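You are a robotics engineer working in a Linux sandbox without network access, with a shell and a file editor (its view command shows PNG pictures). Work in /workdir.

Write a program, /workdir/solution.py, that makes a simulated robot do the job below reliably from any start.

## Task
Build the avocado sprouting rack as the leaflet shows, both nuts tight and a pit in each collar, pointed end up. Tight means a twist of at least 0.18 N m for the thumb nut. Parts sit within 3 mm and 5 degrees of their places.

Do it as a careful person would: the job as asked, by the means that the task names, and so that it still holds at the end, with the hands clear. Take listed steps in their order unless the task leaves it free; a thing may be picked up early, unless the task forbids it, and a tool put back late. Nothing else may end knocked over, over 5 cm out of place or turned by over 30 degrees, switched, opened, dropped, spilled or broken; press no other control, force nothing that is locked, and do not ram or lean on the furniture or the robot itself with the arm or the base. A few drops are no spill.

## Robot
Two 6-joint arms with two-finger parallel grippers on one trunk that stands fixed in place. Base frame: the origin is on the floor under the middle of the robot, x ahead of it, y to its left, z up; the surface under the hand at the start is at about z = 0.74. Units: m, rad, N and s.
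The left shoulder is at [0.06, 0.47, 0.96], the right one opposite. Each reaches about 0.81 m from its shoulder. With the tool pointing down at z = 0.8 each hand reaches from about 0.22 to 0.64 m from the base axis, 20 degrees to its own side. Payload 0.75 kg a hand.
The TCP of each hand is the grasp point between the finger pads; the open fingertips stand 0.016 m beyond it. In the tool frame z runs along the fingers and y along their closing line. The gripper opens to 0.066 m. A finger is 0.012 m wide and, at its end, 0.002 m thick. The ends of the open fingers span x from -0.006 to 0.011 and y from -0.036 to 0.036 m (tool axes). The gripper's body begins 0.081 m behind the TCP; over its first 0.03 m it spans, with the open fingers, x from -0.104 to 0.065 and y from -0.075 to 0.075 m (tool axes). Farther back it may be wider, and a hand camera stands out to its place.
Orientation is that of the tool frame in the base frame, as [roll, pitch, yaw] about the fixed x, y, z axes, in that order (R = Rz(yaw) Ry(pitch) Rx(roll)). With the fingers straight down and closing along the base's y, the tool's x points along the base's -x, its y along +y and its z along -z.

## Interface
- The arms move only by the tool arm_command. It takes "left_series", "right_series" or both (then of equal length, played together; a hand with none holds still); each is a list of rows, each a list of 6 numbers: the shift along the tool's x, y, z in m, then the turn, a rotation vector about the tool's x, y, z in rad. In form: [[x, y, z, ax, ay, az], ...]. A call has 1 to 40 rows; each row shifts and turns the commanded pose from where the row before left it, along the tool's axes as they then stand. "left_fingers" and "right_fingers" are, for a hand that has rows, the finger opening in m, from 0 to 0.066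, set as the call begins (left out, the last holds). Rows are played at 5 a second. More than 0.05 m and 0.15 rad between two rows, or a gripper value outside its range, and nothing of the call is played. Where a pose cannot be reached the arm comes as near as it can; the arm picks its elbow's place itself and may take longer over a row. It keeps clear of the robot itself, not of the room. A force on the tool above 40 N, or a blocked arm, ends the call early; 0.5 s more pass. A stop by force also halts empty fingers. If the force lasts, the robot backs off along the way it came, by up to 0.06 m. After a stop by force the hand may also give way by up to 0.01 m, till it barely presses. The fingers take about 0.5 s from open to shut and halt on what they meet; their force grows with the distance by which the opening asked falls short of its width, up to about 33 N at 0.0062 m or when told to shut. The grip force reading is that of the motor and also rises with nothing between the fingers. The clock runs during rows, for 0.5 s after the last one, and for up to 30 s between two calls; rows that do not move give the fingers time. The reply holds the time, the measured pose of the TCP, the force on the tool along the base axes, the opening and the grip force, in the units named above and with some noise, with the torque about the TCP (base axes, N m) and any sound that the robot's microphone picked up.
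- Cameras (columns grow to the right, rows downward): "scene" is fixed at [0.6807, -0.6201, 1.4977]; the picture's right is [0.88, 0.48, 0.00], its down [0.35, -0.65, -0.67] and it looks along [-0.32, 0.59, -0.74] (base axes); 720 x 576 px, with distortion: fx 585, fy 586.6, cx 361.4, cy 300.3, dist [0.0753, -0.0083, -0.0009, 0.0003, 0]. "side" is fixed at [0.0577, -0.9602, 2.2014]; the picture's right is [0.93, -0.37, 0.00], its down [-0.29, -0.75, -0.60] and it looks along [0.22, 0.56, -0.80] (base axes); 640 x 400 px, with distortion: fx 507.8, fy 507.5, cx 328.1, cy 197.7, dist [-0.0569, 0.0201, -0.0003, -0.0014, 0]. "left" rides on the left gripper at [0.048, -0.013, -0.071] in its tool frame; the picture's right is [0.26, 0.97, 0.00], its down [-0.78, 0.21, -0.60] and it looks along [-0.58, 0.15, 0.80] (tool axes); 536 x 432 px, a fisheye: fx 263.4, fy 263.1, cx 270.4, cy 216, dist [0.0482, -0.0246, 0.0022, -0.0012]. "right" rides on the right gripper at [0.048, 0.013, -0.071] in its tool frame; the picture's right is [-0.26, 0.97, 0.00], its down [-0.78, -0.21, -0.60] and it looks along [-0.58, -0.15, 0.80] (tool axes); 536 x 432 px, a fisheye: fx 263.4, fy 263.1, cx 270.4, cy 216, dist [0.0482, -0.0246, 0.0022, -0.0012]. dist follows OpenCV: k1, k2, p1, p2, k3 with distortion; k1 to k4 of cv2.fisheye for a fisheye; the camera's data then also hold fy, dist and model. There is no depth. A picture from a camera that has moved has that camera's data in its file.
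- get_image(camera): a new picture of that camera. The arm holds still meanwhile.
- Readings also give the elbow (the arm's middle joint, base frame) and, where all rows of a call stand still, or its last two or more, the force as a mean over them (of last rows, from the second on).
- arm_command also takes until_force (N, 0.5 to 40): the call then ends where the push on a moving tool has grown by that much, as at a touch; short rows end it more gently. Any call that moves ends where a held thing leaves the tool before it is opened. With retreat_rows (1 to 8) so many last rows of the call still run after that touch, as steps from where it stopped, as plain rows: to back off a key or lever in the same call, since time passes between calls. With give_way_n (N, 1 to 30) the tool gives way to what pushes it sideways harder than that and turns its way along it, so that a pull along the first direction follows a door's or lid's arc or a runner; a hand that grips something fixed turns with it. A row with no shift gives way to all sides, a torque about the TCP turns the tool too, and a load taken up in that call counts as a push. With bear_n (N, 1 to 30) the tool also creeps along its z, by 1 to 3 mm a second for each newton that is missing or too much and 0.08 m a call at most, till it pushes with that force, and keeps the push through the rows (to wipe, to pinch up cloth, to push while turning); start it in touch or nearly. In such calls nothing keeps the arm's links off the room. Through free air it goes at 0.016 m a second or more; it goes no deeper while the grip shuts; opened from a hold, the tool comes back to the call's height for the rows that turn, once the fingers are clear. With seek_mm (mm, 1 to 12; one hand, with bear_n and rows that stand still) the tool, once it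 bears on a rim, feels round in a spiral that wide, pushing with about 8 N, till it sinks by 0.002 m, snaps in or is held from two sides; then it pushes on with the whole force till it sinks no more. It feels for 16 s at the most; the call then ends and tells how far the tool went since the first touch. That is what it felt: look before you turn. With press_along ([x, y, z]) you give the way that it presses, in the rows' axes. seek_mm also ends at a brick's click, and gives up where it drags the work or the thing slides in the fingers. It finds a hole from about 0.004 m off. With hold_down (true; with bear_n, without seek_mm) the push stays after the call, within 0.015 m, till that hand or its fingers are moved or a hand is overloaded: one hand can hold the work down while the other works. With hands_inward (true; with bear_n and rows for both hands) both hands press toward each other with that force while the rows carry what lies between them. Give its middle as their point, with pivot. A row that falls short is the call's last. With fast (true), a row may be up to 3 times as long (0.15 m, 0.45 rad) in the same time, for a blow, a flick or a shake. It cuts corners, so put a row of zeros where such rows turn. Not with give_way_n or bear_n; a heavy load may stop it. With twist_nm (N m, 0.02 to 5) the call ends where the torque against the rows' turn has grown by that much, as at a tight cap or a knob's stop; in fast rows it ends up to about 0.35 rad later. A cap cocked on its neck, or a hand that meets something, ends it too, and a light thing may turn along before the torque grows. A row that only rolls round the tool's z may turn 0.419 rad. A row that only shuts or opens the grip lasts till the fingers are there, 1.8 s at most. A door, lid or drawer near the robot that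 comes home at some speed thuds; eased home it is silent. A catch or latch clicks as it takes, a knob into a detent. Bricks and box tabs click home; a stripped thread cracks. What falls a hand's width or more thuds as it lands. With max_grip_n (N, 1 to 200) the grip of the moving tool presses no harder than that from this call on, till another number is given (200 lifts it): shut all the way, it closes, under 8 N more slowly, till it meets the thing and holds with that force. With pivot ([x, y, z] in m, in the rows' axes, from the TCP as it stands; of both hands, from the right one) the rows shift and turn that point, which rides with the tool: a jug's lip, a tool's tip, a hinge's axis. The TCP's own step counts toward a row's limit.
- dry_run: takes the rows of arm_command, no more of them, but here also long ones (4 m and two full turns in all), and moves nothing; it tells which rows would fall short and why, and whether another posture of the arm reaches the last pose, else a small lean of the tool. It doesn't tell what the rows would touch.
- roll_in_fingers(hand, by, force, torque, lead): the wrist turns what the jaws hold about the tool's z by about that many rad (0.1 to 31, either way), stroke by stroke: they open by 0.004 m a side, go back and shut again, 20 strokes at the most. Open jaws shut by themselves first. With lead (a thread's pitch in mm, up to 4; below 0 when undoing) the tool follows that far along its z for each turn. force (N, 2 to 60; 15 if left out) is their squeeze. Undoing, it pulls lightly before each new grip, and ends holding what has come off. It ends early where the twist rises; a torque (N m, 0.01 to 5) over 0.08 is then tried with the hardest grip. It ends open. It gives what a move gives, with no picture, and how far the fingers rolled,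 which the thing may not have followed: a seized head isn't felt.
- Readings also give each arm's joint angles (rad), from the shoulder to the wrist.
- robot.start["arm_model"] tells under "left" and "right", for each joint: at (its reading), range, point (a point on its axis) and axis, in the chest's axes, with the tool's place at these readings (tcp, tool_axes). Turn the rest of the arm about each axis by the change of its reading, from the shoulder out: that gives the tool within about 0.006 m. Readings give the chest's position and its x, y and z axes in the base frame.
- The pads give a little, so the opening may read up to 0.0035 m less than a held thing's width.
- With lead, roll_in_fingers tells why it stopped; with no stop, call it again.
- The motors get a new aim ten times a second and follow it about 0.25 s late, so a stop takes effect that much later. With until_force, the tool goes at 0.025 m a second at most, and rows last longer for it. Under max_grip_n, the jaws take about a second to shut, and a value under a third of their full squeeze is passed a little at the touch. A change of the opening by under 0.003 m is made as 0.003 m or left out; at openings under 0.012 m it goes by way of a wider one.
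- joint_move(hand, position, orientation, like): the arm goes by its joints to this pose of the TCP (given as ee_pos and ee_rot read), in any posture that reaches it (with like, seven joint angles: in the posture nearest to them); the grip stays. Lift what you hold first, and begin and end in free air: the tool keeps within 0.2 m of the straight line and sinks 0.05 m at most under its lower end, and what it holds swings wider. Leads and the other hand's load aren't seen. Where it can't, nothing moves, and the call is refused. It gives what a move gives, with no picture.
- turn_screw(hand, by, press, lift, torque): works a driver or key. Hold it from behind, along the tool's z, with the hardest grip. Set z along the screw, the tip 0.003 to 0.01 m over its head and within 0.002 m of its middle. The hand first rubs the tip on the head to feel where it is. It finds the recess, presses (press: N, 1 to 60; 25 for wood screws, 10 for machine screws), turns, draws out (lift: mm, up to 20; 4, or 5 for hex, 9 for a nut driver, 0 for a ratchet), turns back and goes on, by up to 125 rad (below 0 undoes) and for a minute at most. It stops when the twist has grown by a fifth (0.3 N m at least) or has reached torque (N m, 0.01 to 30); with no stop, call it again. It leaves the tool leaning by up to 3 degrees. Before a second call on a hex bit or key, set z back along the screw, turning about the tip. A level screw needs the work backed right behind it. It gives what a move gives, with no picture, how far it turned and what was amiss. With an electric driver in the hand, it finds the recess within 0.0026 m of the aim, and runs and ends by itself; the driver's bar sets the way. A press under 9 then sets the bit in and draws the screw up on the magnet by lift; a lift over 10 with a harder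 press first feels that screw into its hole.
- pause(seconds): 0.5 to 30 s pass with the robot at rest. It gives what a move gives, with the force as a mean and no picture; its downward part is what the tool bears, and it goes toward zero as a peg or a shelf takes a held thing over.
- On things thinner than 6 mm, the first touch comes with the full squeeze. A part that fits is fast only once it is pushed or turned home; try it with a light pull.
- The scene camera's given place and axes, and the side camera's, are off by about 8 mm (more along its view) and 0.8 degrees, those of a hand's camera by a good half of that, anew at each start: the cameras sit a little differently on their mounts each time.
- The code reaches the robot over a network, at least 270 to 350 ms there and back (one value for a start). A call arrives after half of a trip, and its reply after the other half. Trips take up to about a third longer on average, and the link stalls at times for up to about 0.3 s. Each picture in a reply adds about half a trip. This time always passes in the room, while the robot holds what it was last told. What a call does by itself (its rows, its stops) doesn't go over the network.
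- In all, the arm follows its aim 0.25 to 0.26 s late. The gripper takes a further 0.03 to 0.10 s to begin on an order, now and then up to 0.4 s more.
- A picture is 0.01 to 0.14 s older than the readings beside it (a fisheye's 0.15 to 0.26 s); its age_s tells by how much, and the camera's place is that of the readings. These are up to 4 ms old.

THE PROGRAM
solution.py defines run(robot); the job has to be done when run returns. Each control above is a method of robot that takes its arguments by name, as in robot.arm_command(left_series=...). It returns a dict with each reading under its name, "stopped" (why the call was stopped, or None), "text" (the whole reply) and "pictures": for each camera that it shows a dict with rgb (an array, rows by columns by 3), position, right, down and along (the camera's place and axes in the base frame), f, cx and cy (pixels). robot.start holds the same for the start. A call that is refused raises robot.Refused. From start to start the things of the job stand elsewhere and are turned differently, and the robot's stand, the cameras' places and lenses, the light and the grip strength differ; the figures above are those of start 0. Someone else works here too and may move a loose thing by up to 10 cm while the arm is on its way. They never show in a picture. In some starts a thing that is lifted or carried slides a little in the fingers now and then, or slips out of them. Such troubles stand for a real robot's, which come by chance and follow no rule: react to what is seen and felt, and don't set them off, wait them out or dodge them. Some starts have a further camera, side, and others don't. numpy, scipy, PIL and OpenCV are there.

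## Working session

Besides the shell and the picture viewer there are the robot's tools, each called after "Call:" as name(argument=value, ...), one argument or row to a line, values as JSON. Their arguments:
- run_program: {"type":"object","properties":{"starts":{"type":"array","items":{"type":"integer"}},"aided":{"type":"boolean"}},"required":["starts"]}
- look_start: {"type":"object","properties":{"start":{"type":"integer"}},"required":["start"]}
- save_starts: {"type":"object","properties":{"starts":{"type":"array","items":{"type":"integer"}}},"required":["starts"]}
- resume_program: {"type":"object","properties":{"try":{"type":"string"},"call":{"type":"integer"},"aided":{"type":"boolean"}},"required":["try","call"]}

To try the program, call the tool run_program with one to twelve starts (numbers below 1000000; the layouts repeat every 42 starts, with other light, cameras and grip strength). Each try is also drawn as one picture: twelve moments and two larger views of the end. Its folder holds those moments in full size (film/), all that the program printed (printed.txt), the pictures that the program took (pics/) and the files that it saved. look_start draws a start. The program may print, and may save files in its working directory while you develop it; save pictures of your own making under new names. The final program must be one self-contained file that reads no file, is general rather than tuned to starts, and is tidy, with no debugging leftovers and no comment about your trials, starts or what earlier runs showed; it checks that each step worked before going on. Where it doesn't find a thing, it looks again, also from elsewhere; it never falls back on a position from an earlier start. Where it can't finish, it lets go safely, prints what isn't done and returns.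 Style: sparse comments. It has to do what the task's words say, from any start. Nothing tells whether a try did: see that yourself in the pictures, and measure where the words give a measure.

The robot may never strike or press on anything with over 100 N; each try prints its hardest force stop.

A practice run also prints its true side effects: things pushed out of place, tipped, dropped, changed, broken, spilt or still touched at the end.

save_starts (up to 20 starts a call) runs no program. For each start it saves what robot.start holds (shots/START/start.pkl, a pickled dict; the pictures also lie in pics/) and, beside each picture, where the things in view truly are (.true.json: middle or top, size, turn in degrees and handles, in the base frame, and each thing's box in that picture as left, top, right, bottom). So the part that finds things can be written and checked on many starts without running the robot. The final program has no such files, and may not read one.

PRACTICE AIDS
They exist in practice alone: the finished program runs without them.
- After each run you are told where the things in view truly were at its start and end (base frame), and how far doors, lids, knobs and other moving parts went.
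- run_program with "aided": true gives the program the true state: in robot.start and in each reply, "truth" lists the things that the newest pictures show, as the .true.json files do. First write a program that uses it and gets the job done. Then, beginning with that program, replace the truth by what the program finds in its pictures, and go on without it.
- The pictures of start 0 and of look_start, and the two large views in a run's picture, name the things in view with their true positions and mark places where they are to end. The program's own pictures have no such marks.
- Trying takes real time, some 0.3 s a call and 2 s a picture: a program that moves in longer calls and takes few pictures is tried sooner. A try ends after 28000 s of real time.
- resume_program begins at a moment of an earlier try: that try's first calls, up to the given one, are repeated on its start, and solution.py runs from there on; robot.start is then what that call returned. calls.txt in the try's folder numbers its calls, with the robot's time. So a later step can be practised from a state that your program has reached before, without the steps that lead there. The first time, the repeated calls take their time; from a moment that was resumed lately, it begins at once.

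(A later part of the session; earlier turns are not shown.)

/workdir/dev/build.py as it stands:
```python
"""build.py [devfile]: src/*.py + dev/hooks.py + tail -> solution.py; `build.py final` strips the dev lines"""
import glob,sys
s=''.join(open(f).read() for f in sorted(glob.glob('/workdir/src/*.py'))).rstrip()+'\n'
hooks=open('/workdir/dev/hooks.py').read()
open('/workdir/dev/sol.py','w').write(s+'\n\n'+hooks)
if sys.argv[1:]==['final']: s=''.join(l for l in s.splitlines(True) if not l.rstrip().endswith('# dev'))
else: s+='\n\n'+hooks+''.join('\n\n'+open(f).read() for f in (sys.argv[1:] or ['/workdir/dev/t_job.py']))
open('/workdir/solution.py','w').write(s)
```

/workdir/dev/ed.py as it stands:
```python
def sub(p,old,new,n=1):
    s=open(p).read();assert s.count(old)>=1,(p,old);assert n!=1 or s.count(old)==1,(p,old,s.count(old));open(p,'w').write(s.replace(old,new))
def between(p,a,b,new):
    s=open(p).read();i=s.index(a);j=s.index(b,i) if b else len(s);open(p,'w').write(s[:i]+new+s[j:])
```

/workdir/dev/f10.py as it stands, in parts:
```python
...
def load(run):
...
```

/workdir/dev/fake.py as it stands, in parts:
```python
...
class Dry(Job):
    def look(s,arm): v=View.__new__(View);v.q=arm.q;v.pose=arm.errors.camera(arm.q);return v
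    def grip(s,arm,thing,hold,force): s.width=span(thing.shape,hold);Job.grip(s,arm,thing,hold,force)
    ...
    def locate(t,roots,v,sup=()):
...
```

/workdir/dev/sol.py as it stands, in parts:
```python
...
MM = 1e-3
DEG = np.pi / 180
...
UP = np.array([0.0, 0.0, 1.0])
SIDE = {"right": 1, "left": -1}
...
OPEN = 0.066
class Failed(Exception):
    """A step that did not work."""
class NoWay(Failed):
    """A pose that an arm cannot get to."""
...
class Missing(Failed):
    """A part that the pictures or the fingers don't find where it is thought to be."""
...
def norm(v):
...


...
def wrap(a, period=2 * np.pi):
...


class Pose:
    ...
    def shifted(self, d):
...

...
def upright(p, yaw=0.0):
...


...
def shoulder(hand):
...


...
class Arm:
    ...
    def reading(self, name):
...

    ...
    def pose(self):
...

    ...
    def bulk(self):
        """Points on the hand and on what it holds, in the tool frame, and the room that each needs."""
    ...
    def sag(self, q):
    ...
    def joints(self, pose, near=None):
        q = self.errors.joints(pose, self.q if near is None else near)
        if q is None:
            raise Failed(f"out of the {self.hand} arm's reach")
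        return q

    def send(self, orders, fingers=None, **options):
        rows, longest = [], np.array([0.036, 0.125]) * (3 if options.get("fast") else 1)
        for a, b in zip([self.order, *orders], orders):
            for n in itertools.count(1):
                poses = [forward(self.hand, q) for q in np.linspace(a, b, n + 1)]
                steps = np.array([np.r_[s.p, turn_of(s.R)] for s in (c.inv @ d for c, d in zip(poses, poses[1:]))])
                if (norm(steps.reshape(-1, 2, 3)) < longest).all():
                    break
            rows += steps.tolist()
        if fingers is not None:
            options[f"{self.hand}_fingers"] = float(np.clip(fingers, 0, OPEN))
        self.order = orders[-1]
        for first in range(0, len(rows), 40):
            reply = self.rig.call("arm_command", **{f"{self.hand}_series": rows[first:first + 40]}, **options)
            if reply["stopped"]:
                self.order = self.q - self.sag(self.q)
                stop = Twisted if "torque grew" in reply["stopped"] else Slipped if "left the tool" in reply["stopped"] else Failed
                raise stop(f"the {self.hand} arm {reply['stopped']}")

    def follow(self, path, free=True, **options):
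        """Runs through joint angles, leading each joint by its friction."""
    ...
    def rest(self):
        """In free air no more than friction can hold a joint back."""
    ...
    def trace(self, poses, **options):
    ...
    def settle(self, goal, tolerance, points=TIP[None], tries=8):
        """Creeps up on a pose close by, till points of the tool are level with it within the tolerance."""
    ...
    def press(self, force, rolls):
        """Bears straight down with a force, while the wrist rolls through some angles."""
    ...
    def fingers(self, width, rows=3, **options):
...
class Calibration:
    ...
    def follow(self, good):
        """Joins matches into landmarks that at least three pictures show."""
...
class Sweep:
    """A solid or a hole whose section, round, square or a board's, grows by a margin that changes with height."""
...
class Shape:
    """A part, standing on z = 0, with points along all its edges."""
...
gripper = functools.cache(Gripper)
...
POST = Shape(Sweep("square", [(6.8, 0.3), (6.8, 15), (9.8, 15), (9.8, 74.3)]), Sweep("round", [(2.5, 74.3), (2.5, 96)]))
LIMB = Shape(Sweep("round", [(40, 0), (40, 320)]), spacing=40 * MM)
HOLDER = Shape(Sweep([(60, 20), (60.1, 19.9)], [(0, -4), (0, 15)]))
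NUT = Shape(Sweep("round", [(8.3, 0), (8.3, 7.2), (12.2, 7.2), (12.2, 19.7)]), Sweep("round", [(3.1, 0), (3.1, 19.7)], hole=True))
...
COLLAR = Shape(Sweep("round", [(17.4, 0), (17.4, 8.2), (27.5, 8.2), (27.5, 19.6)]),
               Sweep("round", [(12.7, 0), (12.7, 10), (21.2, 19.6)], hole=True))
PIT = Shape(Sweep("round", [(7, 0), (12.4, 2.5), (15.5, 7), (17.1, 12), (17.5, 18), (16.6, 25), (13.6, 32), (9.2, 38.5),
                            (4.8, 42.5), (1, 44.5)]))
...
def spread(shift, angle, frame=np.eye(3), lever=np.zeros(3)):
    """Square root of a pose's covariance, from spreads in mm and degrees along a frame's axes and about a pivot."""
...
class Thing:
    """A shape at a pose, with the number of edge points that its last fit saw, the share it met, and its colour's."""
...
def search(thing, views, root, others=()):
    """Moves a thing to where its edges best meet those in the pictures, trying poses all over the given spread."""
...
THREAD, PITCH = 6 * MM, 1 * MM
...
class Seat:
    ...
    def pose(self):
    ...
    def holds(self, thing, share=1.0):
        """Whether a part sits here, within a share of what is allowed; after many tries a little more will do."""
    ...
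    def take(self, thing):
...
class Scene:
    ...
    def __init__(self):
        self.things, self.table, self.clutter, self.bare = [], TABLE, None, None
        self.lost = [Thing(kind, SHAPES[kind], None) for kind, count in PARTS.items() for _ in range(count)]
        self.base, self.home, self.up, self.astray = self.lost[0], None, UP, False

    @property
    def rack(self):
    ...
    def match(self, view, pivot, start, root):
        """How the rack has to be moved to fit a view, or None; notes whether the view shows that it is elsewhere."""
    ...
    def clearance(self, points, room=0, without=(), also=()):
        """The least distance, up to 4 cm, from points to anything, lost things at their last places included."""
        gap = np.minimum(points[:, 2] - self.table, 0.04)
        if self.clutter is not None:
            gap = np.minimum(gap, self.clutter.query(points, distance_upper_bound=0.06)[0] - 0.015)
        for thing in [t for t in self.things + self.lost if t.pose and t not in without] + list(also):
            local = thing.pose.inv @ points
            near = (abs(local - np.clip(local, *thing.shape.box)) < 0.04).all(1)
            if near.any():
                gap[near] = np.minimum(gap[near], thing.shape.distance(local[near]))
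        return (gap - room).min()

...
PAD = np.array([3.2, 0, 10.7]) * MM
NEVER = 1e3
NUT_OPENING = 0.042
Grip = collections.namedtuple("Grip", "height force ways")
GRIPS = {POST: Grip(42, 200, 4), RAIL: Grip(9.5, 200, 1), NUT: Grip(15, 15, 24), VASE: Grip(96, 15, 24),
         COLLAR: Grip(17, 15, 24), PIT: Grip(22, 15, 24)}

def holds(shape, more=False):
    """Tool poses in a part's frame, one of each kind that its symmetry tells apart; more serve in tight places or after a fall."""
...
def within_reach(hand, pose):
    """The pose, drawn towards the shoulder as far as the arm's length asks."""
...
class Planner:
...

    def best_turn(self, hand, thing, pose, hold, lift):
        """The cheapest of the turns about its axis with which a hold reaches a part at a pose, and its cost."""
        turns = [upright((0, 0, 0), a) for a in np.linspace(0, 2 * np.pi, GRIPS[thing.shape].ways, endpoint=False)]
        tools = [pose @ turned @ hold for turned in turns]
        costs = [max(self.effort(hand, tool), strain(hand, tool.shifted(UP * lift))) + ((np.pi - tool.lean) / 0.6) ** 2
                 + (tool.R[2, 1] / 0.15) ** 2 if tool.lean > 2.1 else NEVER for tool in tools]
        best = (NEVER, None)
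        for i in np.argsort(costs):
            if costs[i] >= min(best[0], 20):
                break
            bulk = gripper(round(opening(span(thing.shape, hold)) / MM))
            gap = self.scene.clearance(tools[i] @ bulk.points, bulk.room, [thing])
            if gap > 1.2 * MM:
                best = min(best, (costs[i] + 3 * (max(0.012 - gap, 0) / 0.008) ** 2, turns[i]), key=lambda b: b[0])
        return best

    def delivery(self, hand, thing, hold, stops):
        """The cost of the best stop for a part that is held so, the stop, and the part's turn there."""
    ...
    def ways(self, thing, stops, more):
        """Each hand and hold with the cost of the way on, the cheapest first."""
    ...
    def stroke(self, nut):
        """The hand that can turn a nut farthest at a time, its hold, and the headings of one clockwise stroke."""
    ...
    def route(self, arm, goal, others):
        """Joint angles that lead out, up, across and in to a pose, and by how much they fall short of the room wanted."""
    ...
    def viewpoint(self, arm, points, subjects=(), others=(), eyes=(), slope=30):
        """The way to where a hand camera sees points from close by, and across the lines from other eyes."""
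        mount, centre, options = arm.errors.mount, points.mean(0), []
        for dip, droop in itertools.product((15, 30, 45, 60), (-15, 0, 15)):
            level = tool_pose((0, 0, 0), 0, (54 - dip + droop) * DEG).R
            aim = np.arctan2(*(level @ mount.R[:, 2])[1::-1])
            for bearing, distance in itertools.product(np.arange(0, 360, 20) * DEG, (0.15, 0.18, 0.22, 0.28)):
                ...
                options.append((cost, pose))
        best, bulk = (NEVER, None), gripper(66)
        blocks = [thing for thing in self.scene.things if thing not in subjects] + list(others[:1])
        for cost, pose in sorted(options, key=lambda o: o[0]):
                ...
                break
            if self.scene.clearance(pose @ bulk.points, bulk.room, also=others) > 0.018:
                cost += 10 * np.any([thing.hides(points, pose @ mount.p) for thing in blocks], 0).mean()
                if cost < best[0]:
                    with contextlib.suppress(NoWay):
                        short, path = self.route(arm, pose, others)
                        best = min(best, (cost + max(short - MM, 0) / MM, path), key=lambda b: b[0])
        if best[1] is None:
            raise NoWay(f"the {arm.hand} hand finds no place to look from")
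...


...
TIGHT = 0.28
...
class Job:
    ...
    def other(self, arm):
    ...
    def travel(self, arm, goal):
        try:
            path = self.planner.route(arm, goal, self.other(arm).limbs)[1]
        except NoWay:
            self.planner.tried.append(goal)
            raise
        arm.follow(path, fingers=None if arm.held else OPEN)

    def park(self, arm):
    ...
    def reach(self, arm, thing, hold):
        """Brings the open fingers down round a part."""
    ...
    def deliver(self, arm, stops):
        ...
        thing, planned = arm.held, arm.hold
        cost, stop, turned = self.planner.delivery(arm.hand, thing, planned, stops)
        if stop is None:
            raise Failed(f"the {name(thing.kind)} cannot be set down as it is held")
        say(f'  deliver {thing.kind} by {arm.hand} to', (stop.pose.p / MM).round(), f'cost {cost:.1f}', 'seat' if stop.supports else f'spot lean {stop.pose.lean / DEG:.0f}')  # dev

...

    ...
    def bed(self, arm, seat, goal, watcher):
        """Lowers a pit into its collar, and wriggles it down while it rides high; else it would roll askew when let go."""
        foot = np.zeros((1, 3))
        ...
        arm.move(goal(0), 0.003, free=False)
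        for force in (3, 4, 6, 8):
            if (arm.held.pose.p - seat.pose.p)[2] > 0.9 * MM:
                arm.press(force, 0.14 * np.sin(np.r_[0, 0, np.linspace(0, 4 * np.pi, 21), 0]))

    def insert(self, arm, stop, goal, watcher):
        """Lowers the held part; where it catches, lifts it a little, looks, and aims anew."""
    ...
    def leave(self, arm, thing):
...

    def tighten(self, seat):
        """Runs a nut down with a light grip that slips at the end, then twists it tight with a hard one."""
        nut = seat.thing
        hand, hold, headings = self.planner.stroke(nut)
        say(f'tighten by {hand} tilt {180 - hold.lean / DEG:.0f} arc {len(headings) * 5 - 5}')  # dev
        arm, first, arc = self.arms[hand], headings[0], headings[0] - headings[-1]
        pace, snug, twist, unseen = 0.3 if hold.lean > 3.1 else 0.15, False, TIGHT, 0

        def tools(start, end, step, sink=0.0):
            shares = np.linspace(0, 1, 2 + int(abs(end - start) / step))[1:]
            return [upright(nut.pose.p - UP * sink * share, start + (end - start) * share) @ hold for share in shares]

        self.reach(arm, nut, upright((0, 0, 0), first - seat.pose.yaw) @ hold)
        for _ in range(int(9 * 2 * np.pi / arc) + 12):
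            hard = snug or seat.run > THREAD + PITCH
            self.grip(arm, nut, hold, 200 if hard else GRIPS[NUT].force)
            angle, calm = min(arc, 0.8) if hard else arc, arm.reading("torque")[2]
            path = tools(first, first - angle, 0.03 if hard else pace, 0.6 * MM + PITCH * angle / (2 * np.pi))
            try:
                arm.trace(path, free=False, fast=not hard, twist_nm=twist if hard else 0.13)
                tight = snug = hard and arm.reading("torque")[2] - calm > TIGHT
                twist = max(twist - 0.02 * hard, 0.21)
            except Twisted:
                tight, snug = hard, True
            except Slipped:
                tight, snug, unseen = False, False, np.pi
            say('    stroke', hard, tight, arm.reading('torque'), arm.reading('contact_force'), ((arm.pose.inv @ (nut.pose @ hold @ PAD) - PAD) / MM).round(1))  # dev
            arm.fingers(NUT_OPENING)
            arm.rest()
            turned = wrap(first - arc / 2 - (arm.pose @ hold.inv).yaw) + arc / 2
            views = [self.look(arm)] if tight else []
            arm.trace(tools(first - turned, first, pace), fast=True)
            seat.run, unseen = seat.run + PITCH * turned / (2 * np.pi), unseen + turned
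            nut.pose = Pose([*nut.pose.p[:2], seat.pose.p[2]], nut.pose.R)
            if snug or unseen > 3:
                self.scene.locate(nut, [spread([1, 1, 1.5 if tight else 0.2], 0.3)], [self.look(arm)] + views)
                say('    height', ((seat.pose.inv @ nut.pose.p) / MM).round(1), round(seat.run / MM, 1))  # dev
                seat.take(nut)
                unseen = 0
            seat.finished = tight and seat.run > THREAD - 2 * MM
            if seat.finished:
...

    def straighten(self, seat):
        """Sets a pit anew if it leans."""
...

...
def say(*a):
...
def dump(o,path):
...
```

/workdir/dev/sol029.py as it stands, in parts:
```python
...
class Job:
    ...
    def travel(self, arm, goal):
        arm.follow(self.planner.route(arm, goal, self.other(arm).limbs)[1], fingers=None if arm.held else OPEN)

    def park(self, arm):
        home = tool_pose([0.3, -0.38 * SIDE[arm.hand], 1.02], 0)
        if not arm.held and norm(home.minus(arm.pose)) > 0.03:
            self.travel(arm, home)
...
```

```bash
cd /workdir; cat src/h_find.py; cat dev/fake.py
```

```text
# ---------------------------------------------------------------- finding things

# Each material's range of tones (log red/green, log blue/green, log green, all against the table's), and its blur.
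TONES = {"table": ((0, 0, 0.1), (0.02, 0, -0.3), 0.04),
         "base": ((0.12, -0.08, -0.6), (0.14, -0.1, -1.2), 0.05),
         "rail": ((0.36, -0.23, -0.6), (0.5, -0.39, -1.3), 0.045),
         "post": ((0.43, -0.56, -0.45), (0.51, -0.7, -0.85), 0.045),
         "nut": ((0.38, -0.9, 0), (0.5, -1.5, -0.8), 0.16),
         "vase": ((-0.3, -0.3, -0.9), (0.08, -0.5, -0.7), 0.17),
         "pit": ((0.52, -0.47, -0.6), (0.59, -0.63, -1.1), 0.045),
         "red": ((0.8, -0.2, -0.7), (1.5, -0.55, -1.5), 0.15),
         "blue": ((0, 0.27, -0.5), (-0.45, 0.58, -1.15), 0.11),
         "yellow": ((0.33, -0.9, 0), (0.4, -2.2, -0.4), 0.14),
         "white": ((0.13, -0.1, 0.3), (0.17, -0.15, 0.1), 0.045)}
COLLARS = ("yellow", "blue", "white", "red")
SHAPES = {"base": BASE, "rail": RAIL, "post": POST, "nut": NUT, "vase": VASE, "pit": PIT, **dict.fromkeys(COLLARS, COLLAR)}
BENCH = np.array([[0.2, -0.62], [0.76, 0.54]])
CELL = 2.5 * MM


def name(kind):
    return f"{kind} collar" if kind in COLLARS else kind


def grid(low, high, z, cell=CELL):
    x, y = np.meshgrid(np.arange(low[0], high[0], cell), np.arange(low[1], high[1], cell), indexing="ij")
    return np.dstack([x, y, np.full_like(x, z)])


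def table_colour(views):
    points = grid((0.38, -0.2), (0.62, 0.2), TABLE, 0.01).reshape(-1, 3)
    colours = np.concatenate([v.colours(v.project(points))[v.shows(v.project(points))] for v in views])
    blue = colours[:, 2] - colours[:, 0] / 2
    return np.median(colours[blue > np.median(blue)], 0)


def likeness(kind, points, views, others=(), slack=1):
    """How much, from 0 to 1, the pictures show a material at each point."""
    a, b, blur = TONES[kind]
    scale = np.array([blur, blur, 0.25]) * slack
    flat = points.reshape(-1, 3)
    total, count = np.zeros(len(flat)), np.full(len(flat), 0.1)
    for view in views:
        offset = flat - view.pose.p
        at = np.flatnonzero((offset @ view.pose.R[:, 2] > 0.4 * norm(offset)) & (norm(offset) < 0.45))
        pixels = view.project(flat[at])
        shown = view.shows(pixels)
        for thing in others:
            shown[shown] = ~thing.hides(flat[at[shown]], view.pose.p)
        at = at[shown]
        light = np.log((view.colours(pixels[shown]) + 8) / (view.white + 8))
        tone, line = (light[:, [0, 2, 1]] - light[:, 1:2] * [1, 1, 0] - a) / scale, np.subtract(b, a) / scale
        miss = tone - np.clip(tone @ line / (line @ line), 0, 1)[:, None] * line
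        weight = (0.25 / np.maximum(norm(offset[at]), 0.15)) ** 2
        total[at] += weight * np.exp(-0.5 * (miss ** 2).sum(1))
        count[at] += weight
    return (total / count).reshape(points.shape[:-1])


def resting(shape, R, place):
    """The pose of a shape that is turned so and lies on a place."""
    middle = R @ shape.box.mean(0)
    return Pose(place - np.r_[middle[:2], (shape.points @ R[2]).min()], R)


def on_side(step):
    return [rot_z(a * DEG) @ rot_y(np.pi / 2) for a in range(0, 360, step)]


def stances(shape, fallen):
    """The ways a shape can rest, each in all its turns."""
    if shape in (BASE, RAIL):
        return [[rot_z(a * DEG) for a in range(-180, 0, 4)]]
    ways = [[rot_z(a * DEG) for a in range(0, 90 if shape is POST else 1, 15)], on_side(15), [rot_y(np.pi)]]
    return ways[:1 if not fallen else 2 if shape in (POST, PIT) else 3]


def candidates(kind, turns, height, maps):
    """Yields the poses at which a thing's colour fills its shape and ends there, the best first."""
    shape, scores = SHAPES[kind], []
    poses = [resting(shape, R, UP * height) for R in turns]
    for pose in poses:
        corners = pose @ shape.hull
        size, radius = np.ptp(corners[:, 2]), (abs(corners[:, :2]).max(0) // CELL + 6) * CELL
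        score, levels = 1, (0.8,) if size < 0.03 else (0.3, 0.7) if size < 0.1 else (0.08, 0.5, 0.92)
        for z in (round(height + share * size, 3) for share in levels):
            distance = shape.distance(pose.inv @ grid(-radius, radius + CELL / 2, z), holes=shape is not VASE)
            inside, around = distance < 0, (distance > 3 * MM) & (distance < 12 * MM)
            match = cv2.filter2D(maps(z), -1, inside / inside.sum() - around / around.sum(), borderType=cv2.BORDER_CONSTANT)
            score = score * np.maximum(match, 0) ** (1 / len(levels))
        scores.append(score)
    best, which, places = np.max(scores, 0), np.argmax(scores, 0), grid(*BENCH, 0)
    while best.max() > 0.04:
        at = np.unravel_index(best.argmax(), best.shape)
        yield poses[which[at]].shifted(places[at])
        best[norm(places - places[at]) < max(0.018, shape.box[1, 1])] = 0


def nearest(views, point, count=8):
    """Copies of the closest views that show a point."""
    showing = [view for view in views if view.shows(view.project(point))]
    return [copy.copy(view) for view in sorted(showing, key=lambda view: norm(view.pose.p - point))[:count]]


def tint(thing, views, others):
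    """How much the pictures show a thing's colour where it is thought to be."""
    shares = likeness(thing.kind, thing.pose @ thing.shape.inside, views, [t for t in others if t is not thing], 2)
    return np.sort(shares)[len(shares) // 2:].mean()


def overlaps(thing, others):
    points = thing.pose @ thing.shape.inside
    return any((other.shape.distance(other.pose.inv @ points, holes=other.shape is not VASE) < 0).mean() > 0.35
               for other in others if other is not thing)


def verify(guess, tilt, views, others):
    """Fits of a guessed thing, also turned in the ways that its colour does not tell apart."""
    lying, fits = 0.5 < guess.pose.lean < 2.6, []
    for yaw in (0, 180) if lying else (0, 30, -30) if guess.shape is POST else (0,):
        thing = Thing(guess.kind, guess.shape, spun(guess.pose, yaw * DEG, guess.middle))
        close, lever = nearest(views, thing.middle), thing.pose.p - thing.middle
        if len(close) >= 3:
            angle = 8 if lying else tilt
            search(thing, close, spread([7, 7, 4], [angle, angle, 8], lever=lever), others)
            refine({thing: spread(3, [2 * angle, 2 * angle, 3], lever=lever)}, close, others)
            thing.tint = tint(thing, close, others)
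            fits.append(thing)
    return fits


def find(kind, count, heights, fallen, views, others):
    """Fits of things of a kind at the places, apart from the known ones, that look most like them."""
    maps = functools.cache(lambda z: likeness(kind, grid(*BENCH, z), views, slack=1 if kind == "vase" else 2))
    fits = []
    for turns, height in itertools.product(stances(SHAPES[kind], fallen), heights):
        guesses = (Thing(kind, SHAPES[kind], pose) for pose in candidates(kind, turns, height, maps))
        for guess in itertools.islice((guess for guess in guesses if not overlaps(guess, others)), count):
            fits += verify(guess, 0.5, views, others)
    return fits


"""kinematic dry run of the whole job on truth layouts"""
from offl import *
import sol,json
from colstat import SH
KIND={'slate':'base','walnut':'rail','rack':'post','glass':'vase','avocado':'pit'}
class Fake:
    Refused=Exception
    def __init__(s,start): s.start=start;s.last=dict(start);s.n=0;s.rows=0;s.pose={h:tool_reading(start,h) for h in SIDE}
    def arm_command(s,**k):
        s.n+=1;r=s.last=dict(s.last)
        for h in SIDE:
            if h+'_series' not in k: continue
            a=s.job.arms[h];s.rows+=len(k[h+'_series']);q=a.order+a.sag(a.order)-np.clip(a.lead,-FRICTION,FRICTION)*0;T=forward(h,q)
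            if (abs(q[[0,3,5]])>3).any() or q[1]>1.215 or q[2]<.3 or not .08<q[4]<2.15: say('LIMIT',q)
            r[h+'_ee_pos']=T.p;r[h+'_ee_rot']=Rotation.from_matrix(T.R).as_euler('xyz');g=SIDE[h];r[h+'_joint angles']=[g*q[0],q[1],0,q[2],g*q[3],q[4],g*q[5]]
            if h+'_fingers' in k: r[h+'_grip_width']=k[h+'_fingers'] or s.job.width
        r['stopped']=None;r['left_torque']=r['right_torque']=[0,0,0]
        if 'twist_nm' in k:
            s.tw=getattr(s,'tw',0)+1
            if s.tw%3!=1: r['stopped']='torque grew'
        return r
class Dry(Job):
    def look(s,arm): v=View.__new__(View);v.q=arm.q;v.pose=arm.errors.camera(arm.q);return v
    def grip(s,arm,thing,hold,force): s.width=span(thing.shape,hold);Job.grip(s,arm,thing,hold,force)
    def recover(s,t): raise SystemError
def setup(n,mod=None):
    rng=np.random.default_rng(n);jit=n>=20;n%=20
    st=pickle.load(open(f'/workdir/shots/{n}/start.pkl','rb'));R=Fake(st);J=R.job=Dry(R);S=J.scene
    for t in json.load(open(f'/workdir/shots/{n}/pics/000_scene.true.json'))['things']+sum((json.load(open(f'/workdir/shots/{n}/pics/000_{c}.true.json'))['things'] for c in SIDE),[]):
        k=t['name'].split()[0];k=KIND.get(k,k)
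        if k in SH and all(norm(u.pose.p[:2]-t['centre'][:2])>.01 for u in S.things): S.things.append(Thing(k,SH[k],upright([*t['centre'][:2],t['foot_top_z'][0]],t['yaw']*DEG)))
    for t in S.of('post'): S.things.append(Thing('nut',NUT,upright([*(t.pose@[0,-.07,0])[:2],.744])))
    if jit:
        b,r=S.of('base')[0],S.of('rail')[0];d=np.r_[rng.uniform(-.01,.02),rng.uniform(-.02,.02),0]
        for k in range(99):
            B=Pose(b.pose.p+d,rot_z(rng.uniform(-102,-80)*DEG));Rr=Pose(r.pose.p+d+np.r_[rng.uniform(-.015,.015),rng.uniform(-.02,.02),0],rot_z(rng.uniform(-108,-75)*DEG))
            if BASE.distance(B.inv@(Rr@RAIL.hull)).min()>.02: b.pose,r.pose=B,Rr;break
        for t in S.things:
            if t not in (b,r): t.pose=t.pose.shifted(d*[.5,1,1])
    a,b=(p.pose for p in S.of('post'));S.things.append(Thing('holder',HOLDER,upright((a.p+b.p)/2,np.arctan2(*(b.p-a.p)[1::-1]))))
    base=S.of('base')[0].pose;G=grid(*BENCH,TABLE);edge=min(base.p[0]-.15,.32)
    S.bare=np.maximum(np.minimum(G[...,0]-edge,.17-abs(G[...,1]-base.p[1])),0)
    b=S.of('base')[0];S.things.remove(b);S.base.pose=S.home=b.pose;S.things.append(S.base)
    def locate(t,roots,v,sup=()):
        for u in (t,*sup): u.__dict__.update(seen=100,support=1)
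        if t.shape is NUT and t.seat: t.pose=t.seat.pose
        return True
    S.locate=locate;S.lost=[];S.review=lambda *a:None
    if mod: mod(S,rng)
    for a in J.arms.values(): a.move(tool_pose([*a.pose.p[:2],1.02],0));J.park(a)
    return J,R
def one(n,mod=None):
    sol.FRICTION[:]=1e-6
    J,R=setup(n,mod);sol.DEV.out=open(f'/workdir/tmp/dry{n}.txt','w');t=time.time();miss={k:n-len(J.scene.of(k)) for k,n in PARTS.items() if n!=len(J.scene.of(k))}
    try: J.build();res='ok'
    except SystemError as e: res='FAIL'
    L=open(f'/workdir/tmp/dry{n}.txt').read().split('\n')
    return f'{n} {miss or ""} {res} {time.time()-t:.0f}s calls {R.n} rows {R.rows} minslack {min(int(l.split()[5]) for l in L if "route" in l)} '+' '.join('{}{}:{}/{}'.format(w[1][:2],w[3][0].upper(),w[7],w[5]) for w in (l.split() for l in L if l.startswith('pick')))+' '+' | '.join(l.replace('tighten by ','') for l in L if l.startswith(('tighten','TROUBLE','LIMIT')))
if __name__=='__main__':
    from multiprocessing import Pool
    for r in Pool(2).imap(one,list(map(int,sys.argv[1:])) or range(20)): print(r,flush=True)
```

```bash
cd /workdir; cat > dev/g8.py <<'E'
import re,glob,sys,numpy as np
S=[];A=[]
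for f in sorted(glob.glob('/workdir/runs/03[0-9]_*/out.txt')):
    cur=False
    for l in open(f):
        if l.startswith('tighten'): cur=True
        if l.startswith('--- check'): cur=False
        if not cur: continue
        if m:=re.search(r'fit#(\d+) nut ([\d.]+)/(\d+)/([\d.]+)',l):
            s,n,t=float(m[2]),int(m[3]),float(m[4]);S.append((s,n,t))
            if not(n>=25 and s>.35 and s+.3*min(t,.6)>.5): print('nut',f.split('/')[3],m[0])
        if m:=re.search(r'align ([\d.]+) ([\d.]+)/(\d+)',l):
            A.append((float(m[2]),int(m[3])))
            if float(m[2])<=.38: print('align',f.split('/')[3],m[0])
print(len(S),np.percentile(S,[1,5,50],axis=0).round(2).tolist(),np.percentile(A,[1,5,50],axis=0).round(2).tolist())
E
python3 dev/g8.py | awk '{printf "%s; ", $0}' | cut -c1-3000
```

```text
align 032_start14 align 2.5 0.32/425; align 032_start14 align 10.0 0.31/425; nut 032_start14 fit#352 nut 0.25/107/0.66; align 032_start14 align 2.5 0.22/426; align 032_start14 align 10.0 0.32/426; nut 032_start14 fit#358 nut 0.18/108/0.64; align 032_start14 align 2.5 0.26/427; align 032_start14 align 10.0 0.35/427; nut 032_start14 fit#365 nut 0.18/107/0.69; align 032_start14 align 2.5 0.20/432; align 032_start14 align 10.0 0.32/432; nut 032_start14 fit#372 nut 0.20/107/0.70; align 032_start14 align 2.5 0.17/430; align 032_start14 align 10.0 0.26/430; nut 032_start14 fit#379 nut 0.16/107/0.69; align 032_start14 align 2.5 0.32/466; align 032_start14 align 10.0 0.29/466; align 032_start14 align 2.5 0.34/528; align 032_start14 align 10.0 0.34/528; align 032_start14 align 2.5 0.27/446; align 032_start14 align 10.0 0.30/446; nut 032_start14 fit#398 nut 0.24/96/0.80; align 032_start14 align 2.5 0.38/482; align 032_start14 align 2.5 0.34/575; align 032_start14 align 10.0 0.33/575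; align 032_start14 align 2.5 0.23/485; align 032_start14 align 10.0 0.22/485; nut 032_start14 fit#413 nut 0.27/95/0.87; align 032_start14 align 2.5 0.24/451; align 032_start14 align 10.0 0.23/451; nut 032_start14 fit#425 nut 0.16/107/0.73; align 032_start14 align 2.5 0.22/450; align 032_start14 align 10.0 0.26/450; nut 032_start14 fit#431 nut 0.17/108/0.67; align 032_start14 align 2.5 0.19/451; align 032_start14 align 10.0 0.26/451; nut 032_start14 fit#438 nut 0.17/108/0.79; align 032_start14 align 2.5 0.19/458; align 032_start14 align 10.0 0.29/458; nut 032_start14 fit#445 nut 0.16/107/0.81; align 032_start14 align 2.5 0.35/524; align 032_start14 align 10.0 0.34/525; align 032_start14 align 2.5 0.35/524; align 032_start14 align 10.0 0.34/524; align 032_start14 align 2.5 0.33/524; align 032_start14 align 10.0 0.33/525; align 032_start18 align 2.5 0.29/501; 827 [[0.24, 93.0, 0.36], [0.55, 95.0, 0.5], [0.63, 106.0, 0.78]] [[0.24, 426.0], [0.48, 434.0], [0.65, 475.0]]; 
```

```bash
cd /workdir; cp -r src tmp/src_032; cat > tmp/e1.py <<'E'
import sys;sys.path.insert(0,'/workdir/dev')
from ed import *
A,F,H,I,J,K=(f'/workdir/src/{n}.py' for n in ('c_arm','f_shapez','h_find','i_scene','j_plan','k_job'))
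sub(A,'''            if reply["stopped"]:
                self.order = self.q - self.sag(self.q)
''','''            if reply["stopped"] or "out of reach" in reply["text"]:
                self.order = self.q - self.sag(self.q)
                if not reply["stopped"]:
                    raise NoWay(f"the {self.hand} arm falls short of a pose")
''')
sub(A,'raise Failed(f"out of the {self.hand} arm\'s reach")','raise NoWay(f"out of the {self.hand} arm\'s reach")')
sub(F,'''HOLDER =''','''TRUNK = Shape(Sweep("round", [(125, 800), (125, 1400)]), Sweep([(150, 600), (151, 599)], [(0, 700), (0, 830)]), spacing=0.1)
COLUMN = Shape(Sweep("round", [(110, -160), (110, 60)]), spacing=0.1)
HOLDER =''')
sub(H,'''    return ways[:1 if not fallen else 2 if shape in (POST, PIT) else 3]''','''    return ways[:1 if not fallen else 3 if shape in (NUT, COLLAR) else 2]''')
sub(I,'''        self.base, self.home, self.up, self.astray = self.lost[0], None, UP, False
''','''        self.base, self.home, self.up, self.astray = self.lost[0], None, UP, False
        self.robot = [Thing("robot", TRUNK, Pose())] + [Thing("robot", COLUMN, Pose(shoulder(hand))) for hand in SIDE]
''')
sub(I,'''if t.pose and t not in without] + list(also):''','''if t.pose and t not in without] + self.robot + list(also):''')
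sub(J,'''    def best_turn(self''','''    def has_room(self, pose, others):
        """Whether an open hand stays well clear of everything at a pose."""
        return self.scene.clearance(pose @ gripper(66).points, gripper(66).room, also=others) > 0.018

    def best_turn(self''')
sub(J,'''        best, bulk = (NEVER, None), gripper(66)
        blocks''','''        best = (NEVER, None)
        blocks''')
sub(J,'''            if self.scene.clearance(pose @ bulk.points, bulk.room, also=others) > 0.018:
''','''            if self.has_room(pose, others):
''')
sub(J,'PIT: Grip(22, 15, 24)','PIT: Grip(22, 200, 24)')
sub(K,'''            path = self.planner.route(arm, goal, self.other(arm).limbs)[1]
        except NoWay:
            self.planner.tried.append(goal)
            raise
        arm.follow(path, fingers=None if arm.held else OPEN)
''','''            arm.follow(self.planner.route(arm, goal, self.other(arm).limbs)[1], fingers=None if arm.held else OPEN)
        except NoWay:
            self.planner.tried.append(goal)
            raise
''')
sub(K,'''            with contextlib.suppress(NoWay):
                self.travel(arm, pose)
                views.append(self.look(arm))
''','''            pose = next((p for p in (pose.shifted(UP * z) for z in (0, 0.03)) if self.planner.has_room(p, self.other(arm).limbs)), None)
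            with contextlib.suppress(NoWay):
                if pose:
                    self.travel(arm, within_reach(arm.hand, pose))
                    views.append(self.look(arm))
''')
sub(K,'''        for force in (3, 4, 6, 8):
            if (arm.held.pose.p - seat.pose.p)[2] > 0.9 * MM:
                arm.press(force, 0.14 * np.sin(np.r_[0, 0, np.linspace(0, 4 * np.pi, 21), 0]))
''','''        for force in (3, 4):
            arm.press(force, 0.14 * np.sin(np.r_[0, 0, np.linspace(0, 4 * np.pi, 21), 0]))
            if (arm.held.pose.p - seat.pose.p)[2] < 0.9 * MM:
                break
''')
sub(K,'''"""Lowers a pit into its collar, and wriggles it down while it rides high; else it would roll askew when let go."""''','''"""Lowers a pit into its collar and wriggles it down; one that rides high would roll askew when let go."""''')
between(K,'    def tighten(self, seat):','    def straighten','''    def tighten(self, seat):
        """Runs a nut down with a light grip, then wrings it with a hard one till the twist has stopped the hand twice."""
        nut = seat.thing
        hand, hold, headings = self.planner.stroke(nut)
        say(f'tighten by {hand} tilt {180 - hold.lean / DEG:.0f} arc {len(headings) * 5 - 5}')  # dev
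        arm, first, arc = self.arms[hand], headings[0], headings[0] - headings[-1]
        pace, lead = 0.3 if hold.lean > 3.1 else 0.15, PITCH / (2 * np.pi) + 0.6 * MM / arc
        snug, stops, slips, unseen = False, 0, 0, 0

        def tools(start, end, step, lead=0.0):
            angles = np.linspace(start, end, 2 + int(abs(end - start) / step))[1:]
            return [upright(nut.pose.p - UP * lead * angle, first - angle) @ hold for angle in angles]

        def wring(twist):
            """Turns bit by bit while the nut runs free, since slipping fingers walk off it; whether it holds."""
            calm = arm.reading("torque")[2]
            for start, end in itertools.pairwise(np.arange(0, arc, 0.35)):
                arm.trace(tools(start, end, 0.05, lead), free=False, twist_nm=twist)
                say('      wrung', round(arm.reading('torque')[2] - calm, 2), ((arm.pose @ PAD - nut.pose @ hold @ PAD) / MM).round(1), arm.reading('contact_force'))  # dev
                if arm.reading("torque")[2] - calm > 0.13 or norm((arm.pose @ PAD - nut.pose @ hold @ PAD)[:2]) > 3 * MM:
                    return True
            return False

        self.reach(arm, nut, upright((0, 0, 0), first - seat.pose.yaw) @ hold)
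        for _ in range(int(9 * 2 * np.pi / arc) + 16):
            ahead = (THREAD - 0.3 * MM - seat.run) / PITCH * 2 * np.pi
            hard = snug or ahead < 0.5
            self.grip(arm, nut, hold, 200 if hard else GRIPS[NUT].force)
            try:
                if hard:
                    snug = wring(max(TIGHT - 0.015 * slips, 0.21))
                    stops, slips = (stops, slips + 1) if snug else (0, 0)
                else:
                    arm.trace(tools(0, min(arc, ahead), pace, lead), free=False, fast=True, twist_nm=0.13)
            except Twisted:
                snug, stops = True, stops + hard
            except Slipped:
                snug = True
            say('    stroke', hard, stops, slips, arm.reading('torque'), arm.reading('contact_force'), ((arm.pose.inv @ (nut.pose @ hold @ PAD) - PAD) / MM).round(1))  # dev
            arm.fingers(NUT_OPENING)
            arm.rest()
            turned, tight = wrap(first - arc / 2 - (arm.pose @ hold.inv).yaw) + arc / 2, stops >= 2 or slips >= 10
            views = [self.look(arm)] if tight else []
            arm.trace(tools(turned, 0, pace), fast=True)
            seat.run, unseen = seat.run + PITCH * turned / (2 * np.pi), unseen + turned
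            nut.pose = Pose([*nut.pose.p[:2], seat.pose.p[2]], nut.pose.R)
            if snug or unseen > 3:
                if not self.scene.locate(nut, [spread([1, 1, 1.5 if tight else 0.2], 0.3)], [self.look(arm)] + views):
                    raise Missing(nut)
                say('    height', ((seat.pose.inv @ nut.pose.p) / MM).round(1), round(seat.run / MM, 1))  # dev
                seat.take(nut)
                unseen = 0
            seat.finished = tight and seat.run > THREAD - 2 * MM
            if tight:
                break
            arm.settle(upright(nut.pose.p, first) @ hold, 1.5 * MM, PAD[None], 3)
        self.leave(arm, nut)
        if not seat.finished:
            raise Failed("the nut does not get tight")

''')
sub(K,'        cost, stop, turned = self.planner.delivery(arm.hand, thing, planned, stops)','        _, stop, turned = self.planner.delivery(arm.hand, thing, planned, stops)')
sub(K," f'cost {cost:.1f}', 'seat'"," f'cost {_:.1f}', 'seat'")
D='/workdir/dev/fake.py'
sub(D,"r['stopped']=None;","r['stopped']=None;r['text']='';")
sub(D,"""            s.tw=getattr(s,'tw',0)+1
            if s.tw%3!=1: r['stopped']='torque grew'
""","""            if any(t.kind=='nut' and not t.finished and t.run>6.2*MM for t in s.job.seats): r['stopped']='torque grew'
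""")
E
python3 tmp/e1.py; python3 dev/build.py; python3 --version; cd dev; time OMP_NUM_THREADS=1 python3 fake.py 0 1 2 3 6 18 | cut -c1-420
```

```text
Python 3.13.15
0  ok 31s calls 421 rows 4378 minslack -1 poR:0/4.1 poL:0/0.1 poR:0/0.0 raR:25/7.1 nuR:40/3.7 nuR:0/0.0 vaR:30/1.8 vaR:20/0.7 vaR:10/0.2 vaR:0/0.0 yeL:0/0.0 blL:10/0.3 whL:25/1.1 reL:35/3.2 piL:10/2.5 piL:25/4.0 piL:0/1.7 piL:40/6.0 left tilt 0 arc 260 | right tilt 0 arc 260
1  ok 38s calls 453 rows 4707 minslack -1 poR:25/3.3 poR:0/0.0 raR:10/5.1 nuR:25/1.4 nuR:0/0.1 vaR:20/0.7 vaR:10/0.2 vaR:0/0.0 vaR:0/0.0 yeL:10/0.2 blL:25/1.2 whL:35/2.9 reL:20/5.9 reR:20/1.0 piL:25/4.0 piL:10/6.1 piR:0/1.9 piL:10/2.5 piL:10/6.1 piR:0/1.9 left tilt 0 arc 260 | right tilt 0 arc 260
2  ok 27s calls 446 rows 4693 minslack -1 poR:10/4.4 poL:10/0.2 poR:10/0.4 raL:25/6.8 nuR:10/5.2 nuL:10/0.6 nuR:10/0.2 vaR:10/4.3 vaL:10/0.2 vaR:45/4.0 vaR:30/2.1 vaR:20/0.8 yeL:0/0.0 blL:10/0.3 whL:20/0.7 reL:30/1.8 piL:0/2.4 piL:20/3.4 piL:0/1.7 piL:30/4.7 left tilt 0 arc 260 | right tilt 0 arc 260
3  ok 28s calls 503 rows 5276 minslack -1 poR:0/5.0 poL:20/1.0 poR:0/0.0 raR:30/8.4 nuR:40/3.4 nuR:0/0.0 vaR:30/1.9 vaR:20/0.7 vaR:10/0.2 vaR:10/0.2 yeL:25/1.1 blL:35/2.6 whL:35/7.8 whR:10/0.2 reL:10/4.7 reR:10/0.4 piL:35/5.6 piL:10/6.7 piR:10/2.5 piL:20/4.0 piL:25/7.2 piR:0/1.8 left tilt 10 arc 140 | right tilt 0 arc 260
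6  ok 35s calls 435 rows 4520 minslack 1 poR:0/4.1 poL:0/0.0 poR:0/0.0 raL:20/5.8 nuR:0/4.6 nuL:0/0.2 nuR:0/0.0 vaR:40/3.0 vaR:25/1.1 vaR:10/0.2 vaR:0/0.0 yeL:0/0.0 blL:0/0.1 whL:20/0.7 reL:25/1.4 piL:0/1.9 piL:10/3.1 piL:0/1.7 piL:25/4.2 left tilt 0 arc 260 | right tilt 0 arc 260
18  ok 35s calls 434 rows 4509 minslack 0 poR:0/4.1 poL:0/0.1 poR:0/0.0 raL:20/6.7 nuR:0/4.8 nuL:0/0.4 nuR:0/0.0 vaR:40/2.9 vaR:25/1.1 vaR:10/0.3 vaR:0/0.0 yeL:0/0.0 blL:0/0.0 whL:10/0.2 reL:25/1.2 piL:0/1.7 piL:10/2.5 piL:0/1.7 piL:25/4.0 left tilt 0 arc 260 | right tilt 0 arc 260
real	1m41.555s
user	3m11.652s
sys	0m0.400s
```

```bash
cd /workdir; cat dev/z2.py | head -30; cat > dev/g9.py <<'E'
import re,glob,sys,pickle
rows=[]
for f in sorted(sum((glob.glob(f'/workdir/runs/{r}_*/out.txt') for r in sys.argv[1:]),[])):
    last=None
    for l in open(f):
        if m:=re.search(r'fit#(\d+) .*pit ([\d.]+)/(\d+)/([\d.]+)',l): last=m
        if m:=re.match(r'\s+inspected pit.* lean ([\d.]+).*true tilt (\d+)',l): rows.append((f.split('/')[3],int(last[1]),float(m[1]),int(m[2]),float(last[2]),int(last[3])))
pickle.dump(rows,open('/workdir/tmp/insp.pkl','wb'))
import numpy as np
good=[r for r in rows if abs(r[2]-r[3])<=2.5];print(len(rows),len(good),np.percentile([r[4] for r in good],[0,1,5,25,50,95]))
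for r in rows:
    if r not in good: print(r,end=' ')
E
python3 dev/g9.py 031 032
```

```text
from offl import *
import sol,glob,os
def loadfit(run,n):
    roots,before,W,things=undump(f'/workdir/runs/{run}/ov/{n}.pkl')
    for v in W: v.rgb=v.rgb.astype(np.float32)
    return roots,before,W,things
if __name__=='__main__':
  for run in sys.argv[1:]:
    for n in sorted(int(os.path.basename(f)[:-4]) for f in glob.glob(f'/workdir/runs/{run}/ov/*.pkl')):
        roots,before,W,things=loadfit(run,n)
        if len(W)!=2 or W[0].hand==W[1].hand: continue
        job=undump(sorted(glob.glob(f'/workdir/runs/{run}/ck/*.pkl'))[0])
        t=list(roots)[-1];out=[]
        big=[x for x in things if x.kind=='base' or x.kind=='rail' and x.seat]
        for v in W:
            v.pose=job.arms[v.hand].errors.camera(v.q)
        keep={x:x.pose for x in big}
        for v in W:
            for x in big:
                x.pose=keep[x];root=spread(3,.4);search(x,[v],root,things);refine({x:root},[v],things)
                c=keep[x].inv@t.pose.p
                out.append(f'{x.kind[0]} {x.support:.2f}/{x.seen:3d} '+' '.join(f'{a:4.1f}' for a in (x.pose@c-t.pose.p)/MM));x.pose=keep[x]
        print(n,t.kind,' | '.join(out))
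386 335 [0.59 0.63 0.66 0.7  0.73 0.79]
('031_start15', 944, 29.3, 33, 0.57, 106) ('031_start15', 1213, 41.4, 55, 0.5, 105) ('031_start17', 797, 2.8, 0, 0.62, 140) ('031_start17', 1207, 6.7, 4, 0.72, 114) ('031_start19', 897, 28.7, 33, 0.58, 131) ('031_start19', 915, 28.5, 33, 0.62, 134) ('031_start4', 933, 3.7, 1, 0.69, 142) ('031_start4', 1231, 40.2, 51, 0.57, 102) ('031_start4', 1249, 36.1, 51, 0.34, 94) ('031_start4', 1267, 40.2, 51, 0.45, 103) ('031_start4', 1285, 36.3, 51, 0.49, 104) ('031_start4', 1303, 44.7, 51, 0.56, 103) ('031_start4', 1321, 37.8, 51, 0.5, 108) ('031_start4', 1339, 40.5, 51, 0.52, 111) ('031_start4', 1357, 38.8, 51, 0.56, 83) ('031_start4', 1375, 42.4, 51, 0.41, 103) ('031_start4', 1393, 38.0, 51, 0.49, 104) ('031_start4', 1411, 37.2, 51, 0.59, 85) ('031_start4', 1429, 40.6, 51, 0.51, 104) ('031_start4', 1447, 38.5, 51, 0.34, 104) ('031_start4', 1465, 41.4, 51, 0.53, 103) ('031_start4', 1483, 41.4, 51, 0.32, 106) ('031_start4', 1501, 35.2, 51, 0.5, 100) ('031_start4', 1519, 43.3, 51, 0.41, 98) ('031_start4', 1537, 38.6, 51, 0.55, 80) ('031_start4', 1555, 38.0, 51, 0.49, 112) ('031_start4', 1573, 37.0, 51, 0.43, 110) ('031_start4', 1591, 40.0, 51, 0.43, 106) ('032_start10', 893, 34.4, 53, 0.46, 109) ('032_start10', 1193, 38.7, 53, 0.53, 100) ('032_start12', 989, 35.8, 53, 0.6, 110) ('032_start12', 1276, 19.3, 30, 0.59, 103) ('032_start13', 704, 3.0, 0, 0.76, 136) ('032_start13', 835, 45.1, 51, 0.36, 99) ('032_start13', 996, 3.2, 46, 0.39, 111) ('032_start13', 1107, 17.2, 14, 0.73, 110) ('032_start13', 1146, 0.3, 3, 0.77, 125) ('032_start13', 1182, 25.1, 50, 0.51, 114) ('032_start16', 1191, 40.8, 55, 0.49, 120) ('032_start16', 1352, 41.3, 52, 0.52, 123) ('032_start18', 1363, 7.3, 51, 0.39, 100) ('032_start2', 1226, 35.2, 50, 0.49, 115) ('032_start2',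 1464, 43.0, 62, 0.39, 95) ('032_start2', 1514, 10.2, 16, 0.57, 108) ('032_start4', 1318, 24.8, 32, 0.66, 104) ('032_start5', 1020, 26.2, 53, 0.35, 112) ('032_start8', 1158, 35.8, 52, 0.51, 103) ('032_start8', 1478, 18.9, 22, 0.73, 116) ('032_start9', 985, 34.4, 41, 0.6, 109) ('032_start9', 1138, 9.2, 26, 0.6, 110) ('032_start9', 1217, 5.8, 9, 0.72, 121) 
```

```bash
cd /workdir; python3 - <<'E'
import pickle,numpy as np,collections
R=pickle.load(open('tmp/insp.pkl','rb'))
for lo,hi in ((0,1),(1,2),(2,2.5),(2.5,3),(3,3.3),(3.3,4),(4,5),(5,7)):
    print(lo,hi,sorted(collections.Counter(r[3] for r in R if lo<=r[2]<hi and r[4]>.52).items()))
E
grep -h "VERDICT" runs/032_*/out.txt | grep -o "pit[-0-9]*:[^ ]*" | sed 's/.*,t//' | sort -n | uniq -c | tr '\n' ' '; grep -h "VERDICT" runs/032_start2/out.txt | head -1
```

```text
0 1 [(0, 12), (1, 25), (2, 3), (3, 4)]
1 2 [(0, 5), (1, 58), (2, 28), (3, 11), (4, 1)]
2 2.5 [(1, 10), (2, 12), (3, 3), (4, 4)]
2.5 3 [(0, 3), (1, 6), (2, 5), (3, 9), (4, 3), (5, 1)]
3 3.3 [(0, 1), (1, 2), (2, 1), (3, 9), (4, 1)]
3.3 4 [(1, 1), (2, 5), (3, 10), (4, 5), (5, 4)]
4 5 [(2, 1), (3, 4), (4, 8), (5, 2), (6, 1)]
5 7 [(4, 4), (5, 7), (6, 7), (7, 1), (8, 3), (9, 1)]
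     27 0      35 1      16 2      16 3       1 5       1 98 VERDICT bas0:0,0,z751,t0 col-99:1,0,z868,t0 col-33:1,1,z868,t0 col33:-1,-0,z868,t0 col99:1,1,z868,t0 pit-99:1,0,z889,t0 pit-33:1,1,z889,t3 pit33:-1,-0,z889,t2 pit99:1,1,z889,t0 pos-152:-0,0,z795,t0 pos152:0,1,z795,t0 rai0:0,1,z828,t0 vas-99:-0,0,z811,t0 vas-33:0,1,z811,t0 vas33:-1,1,z811,t0 vas99:0,1,z811,t0
```

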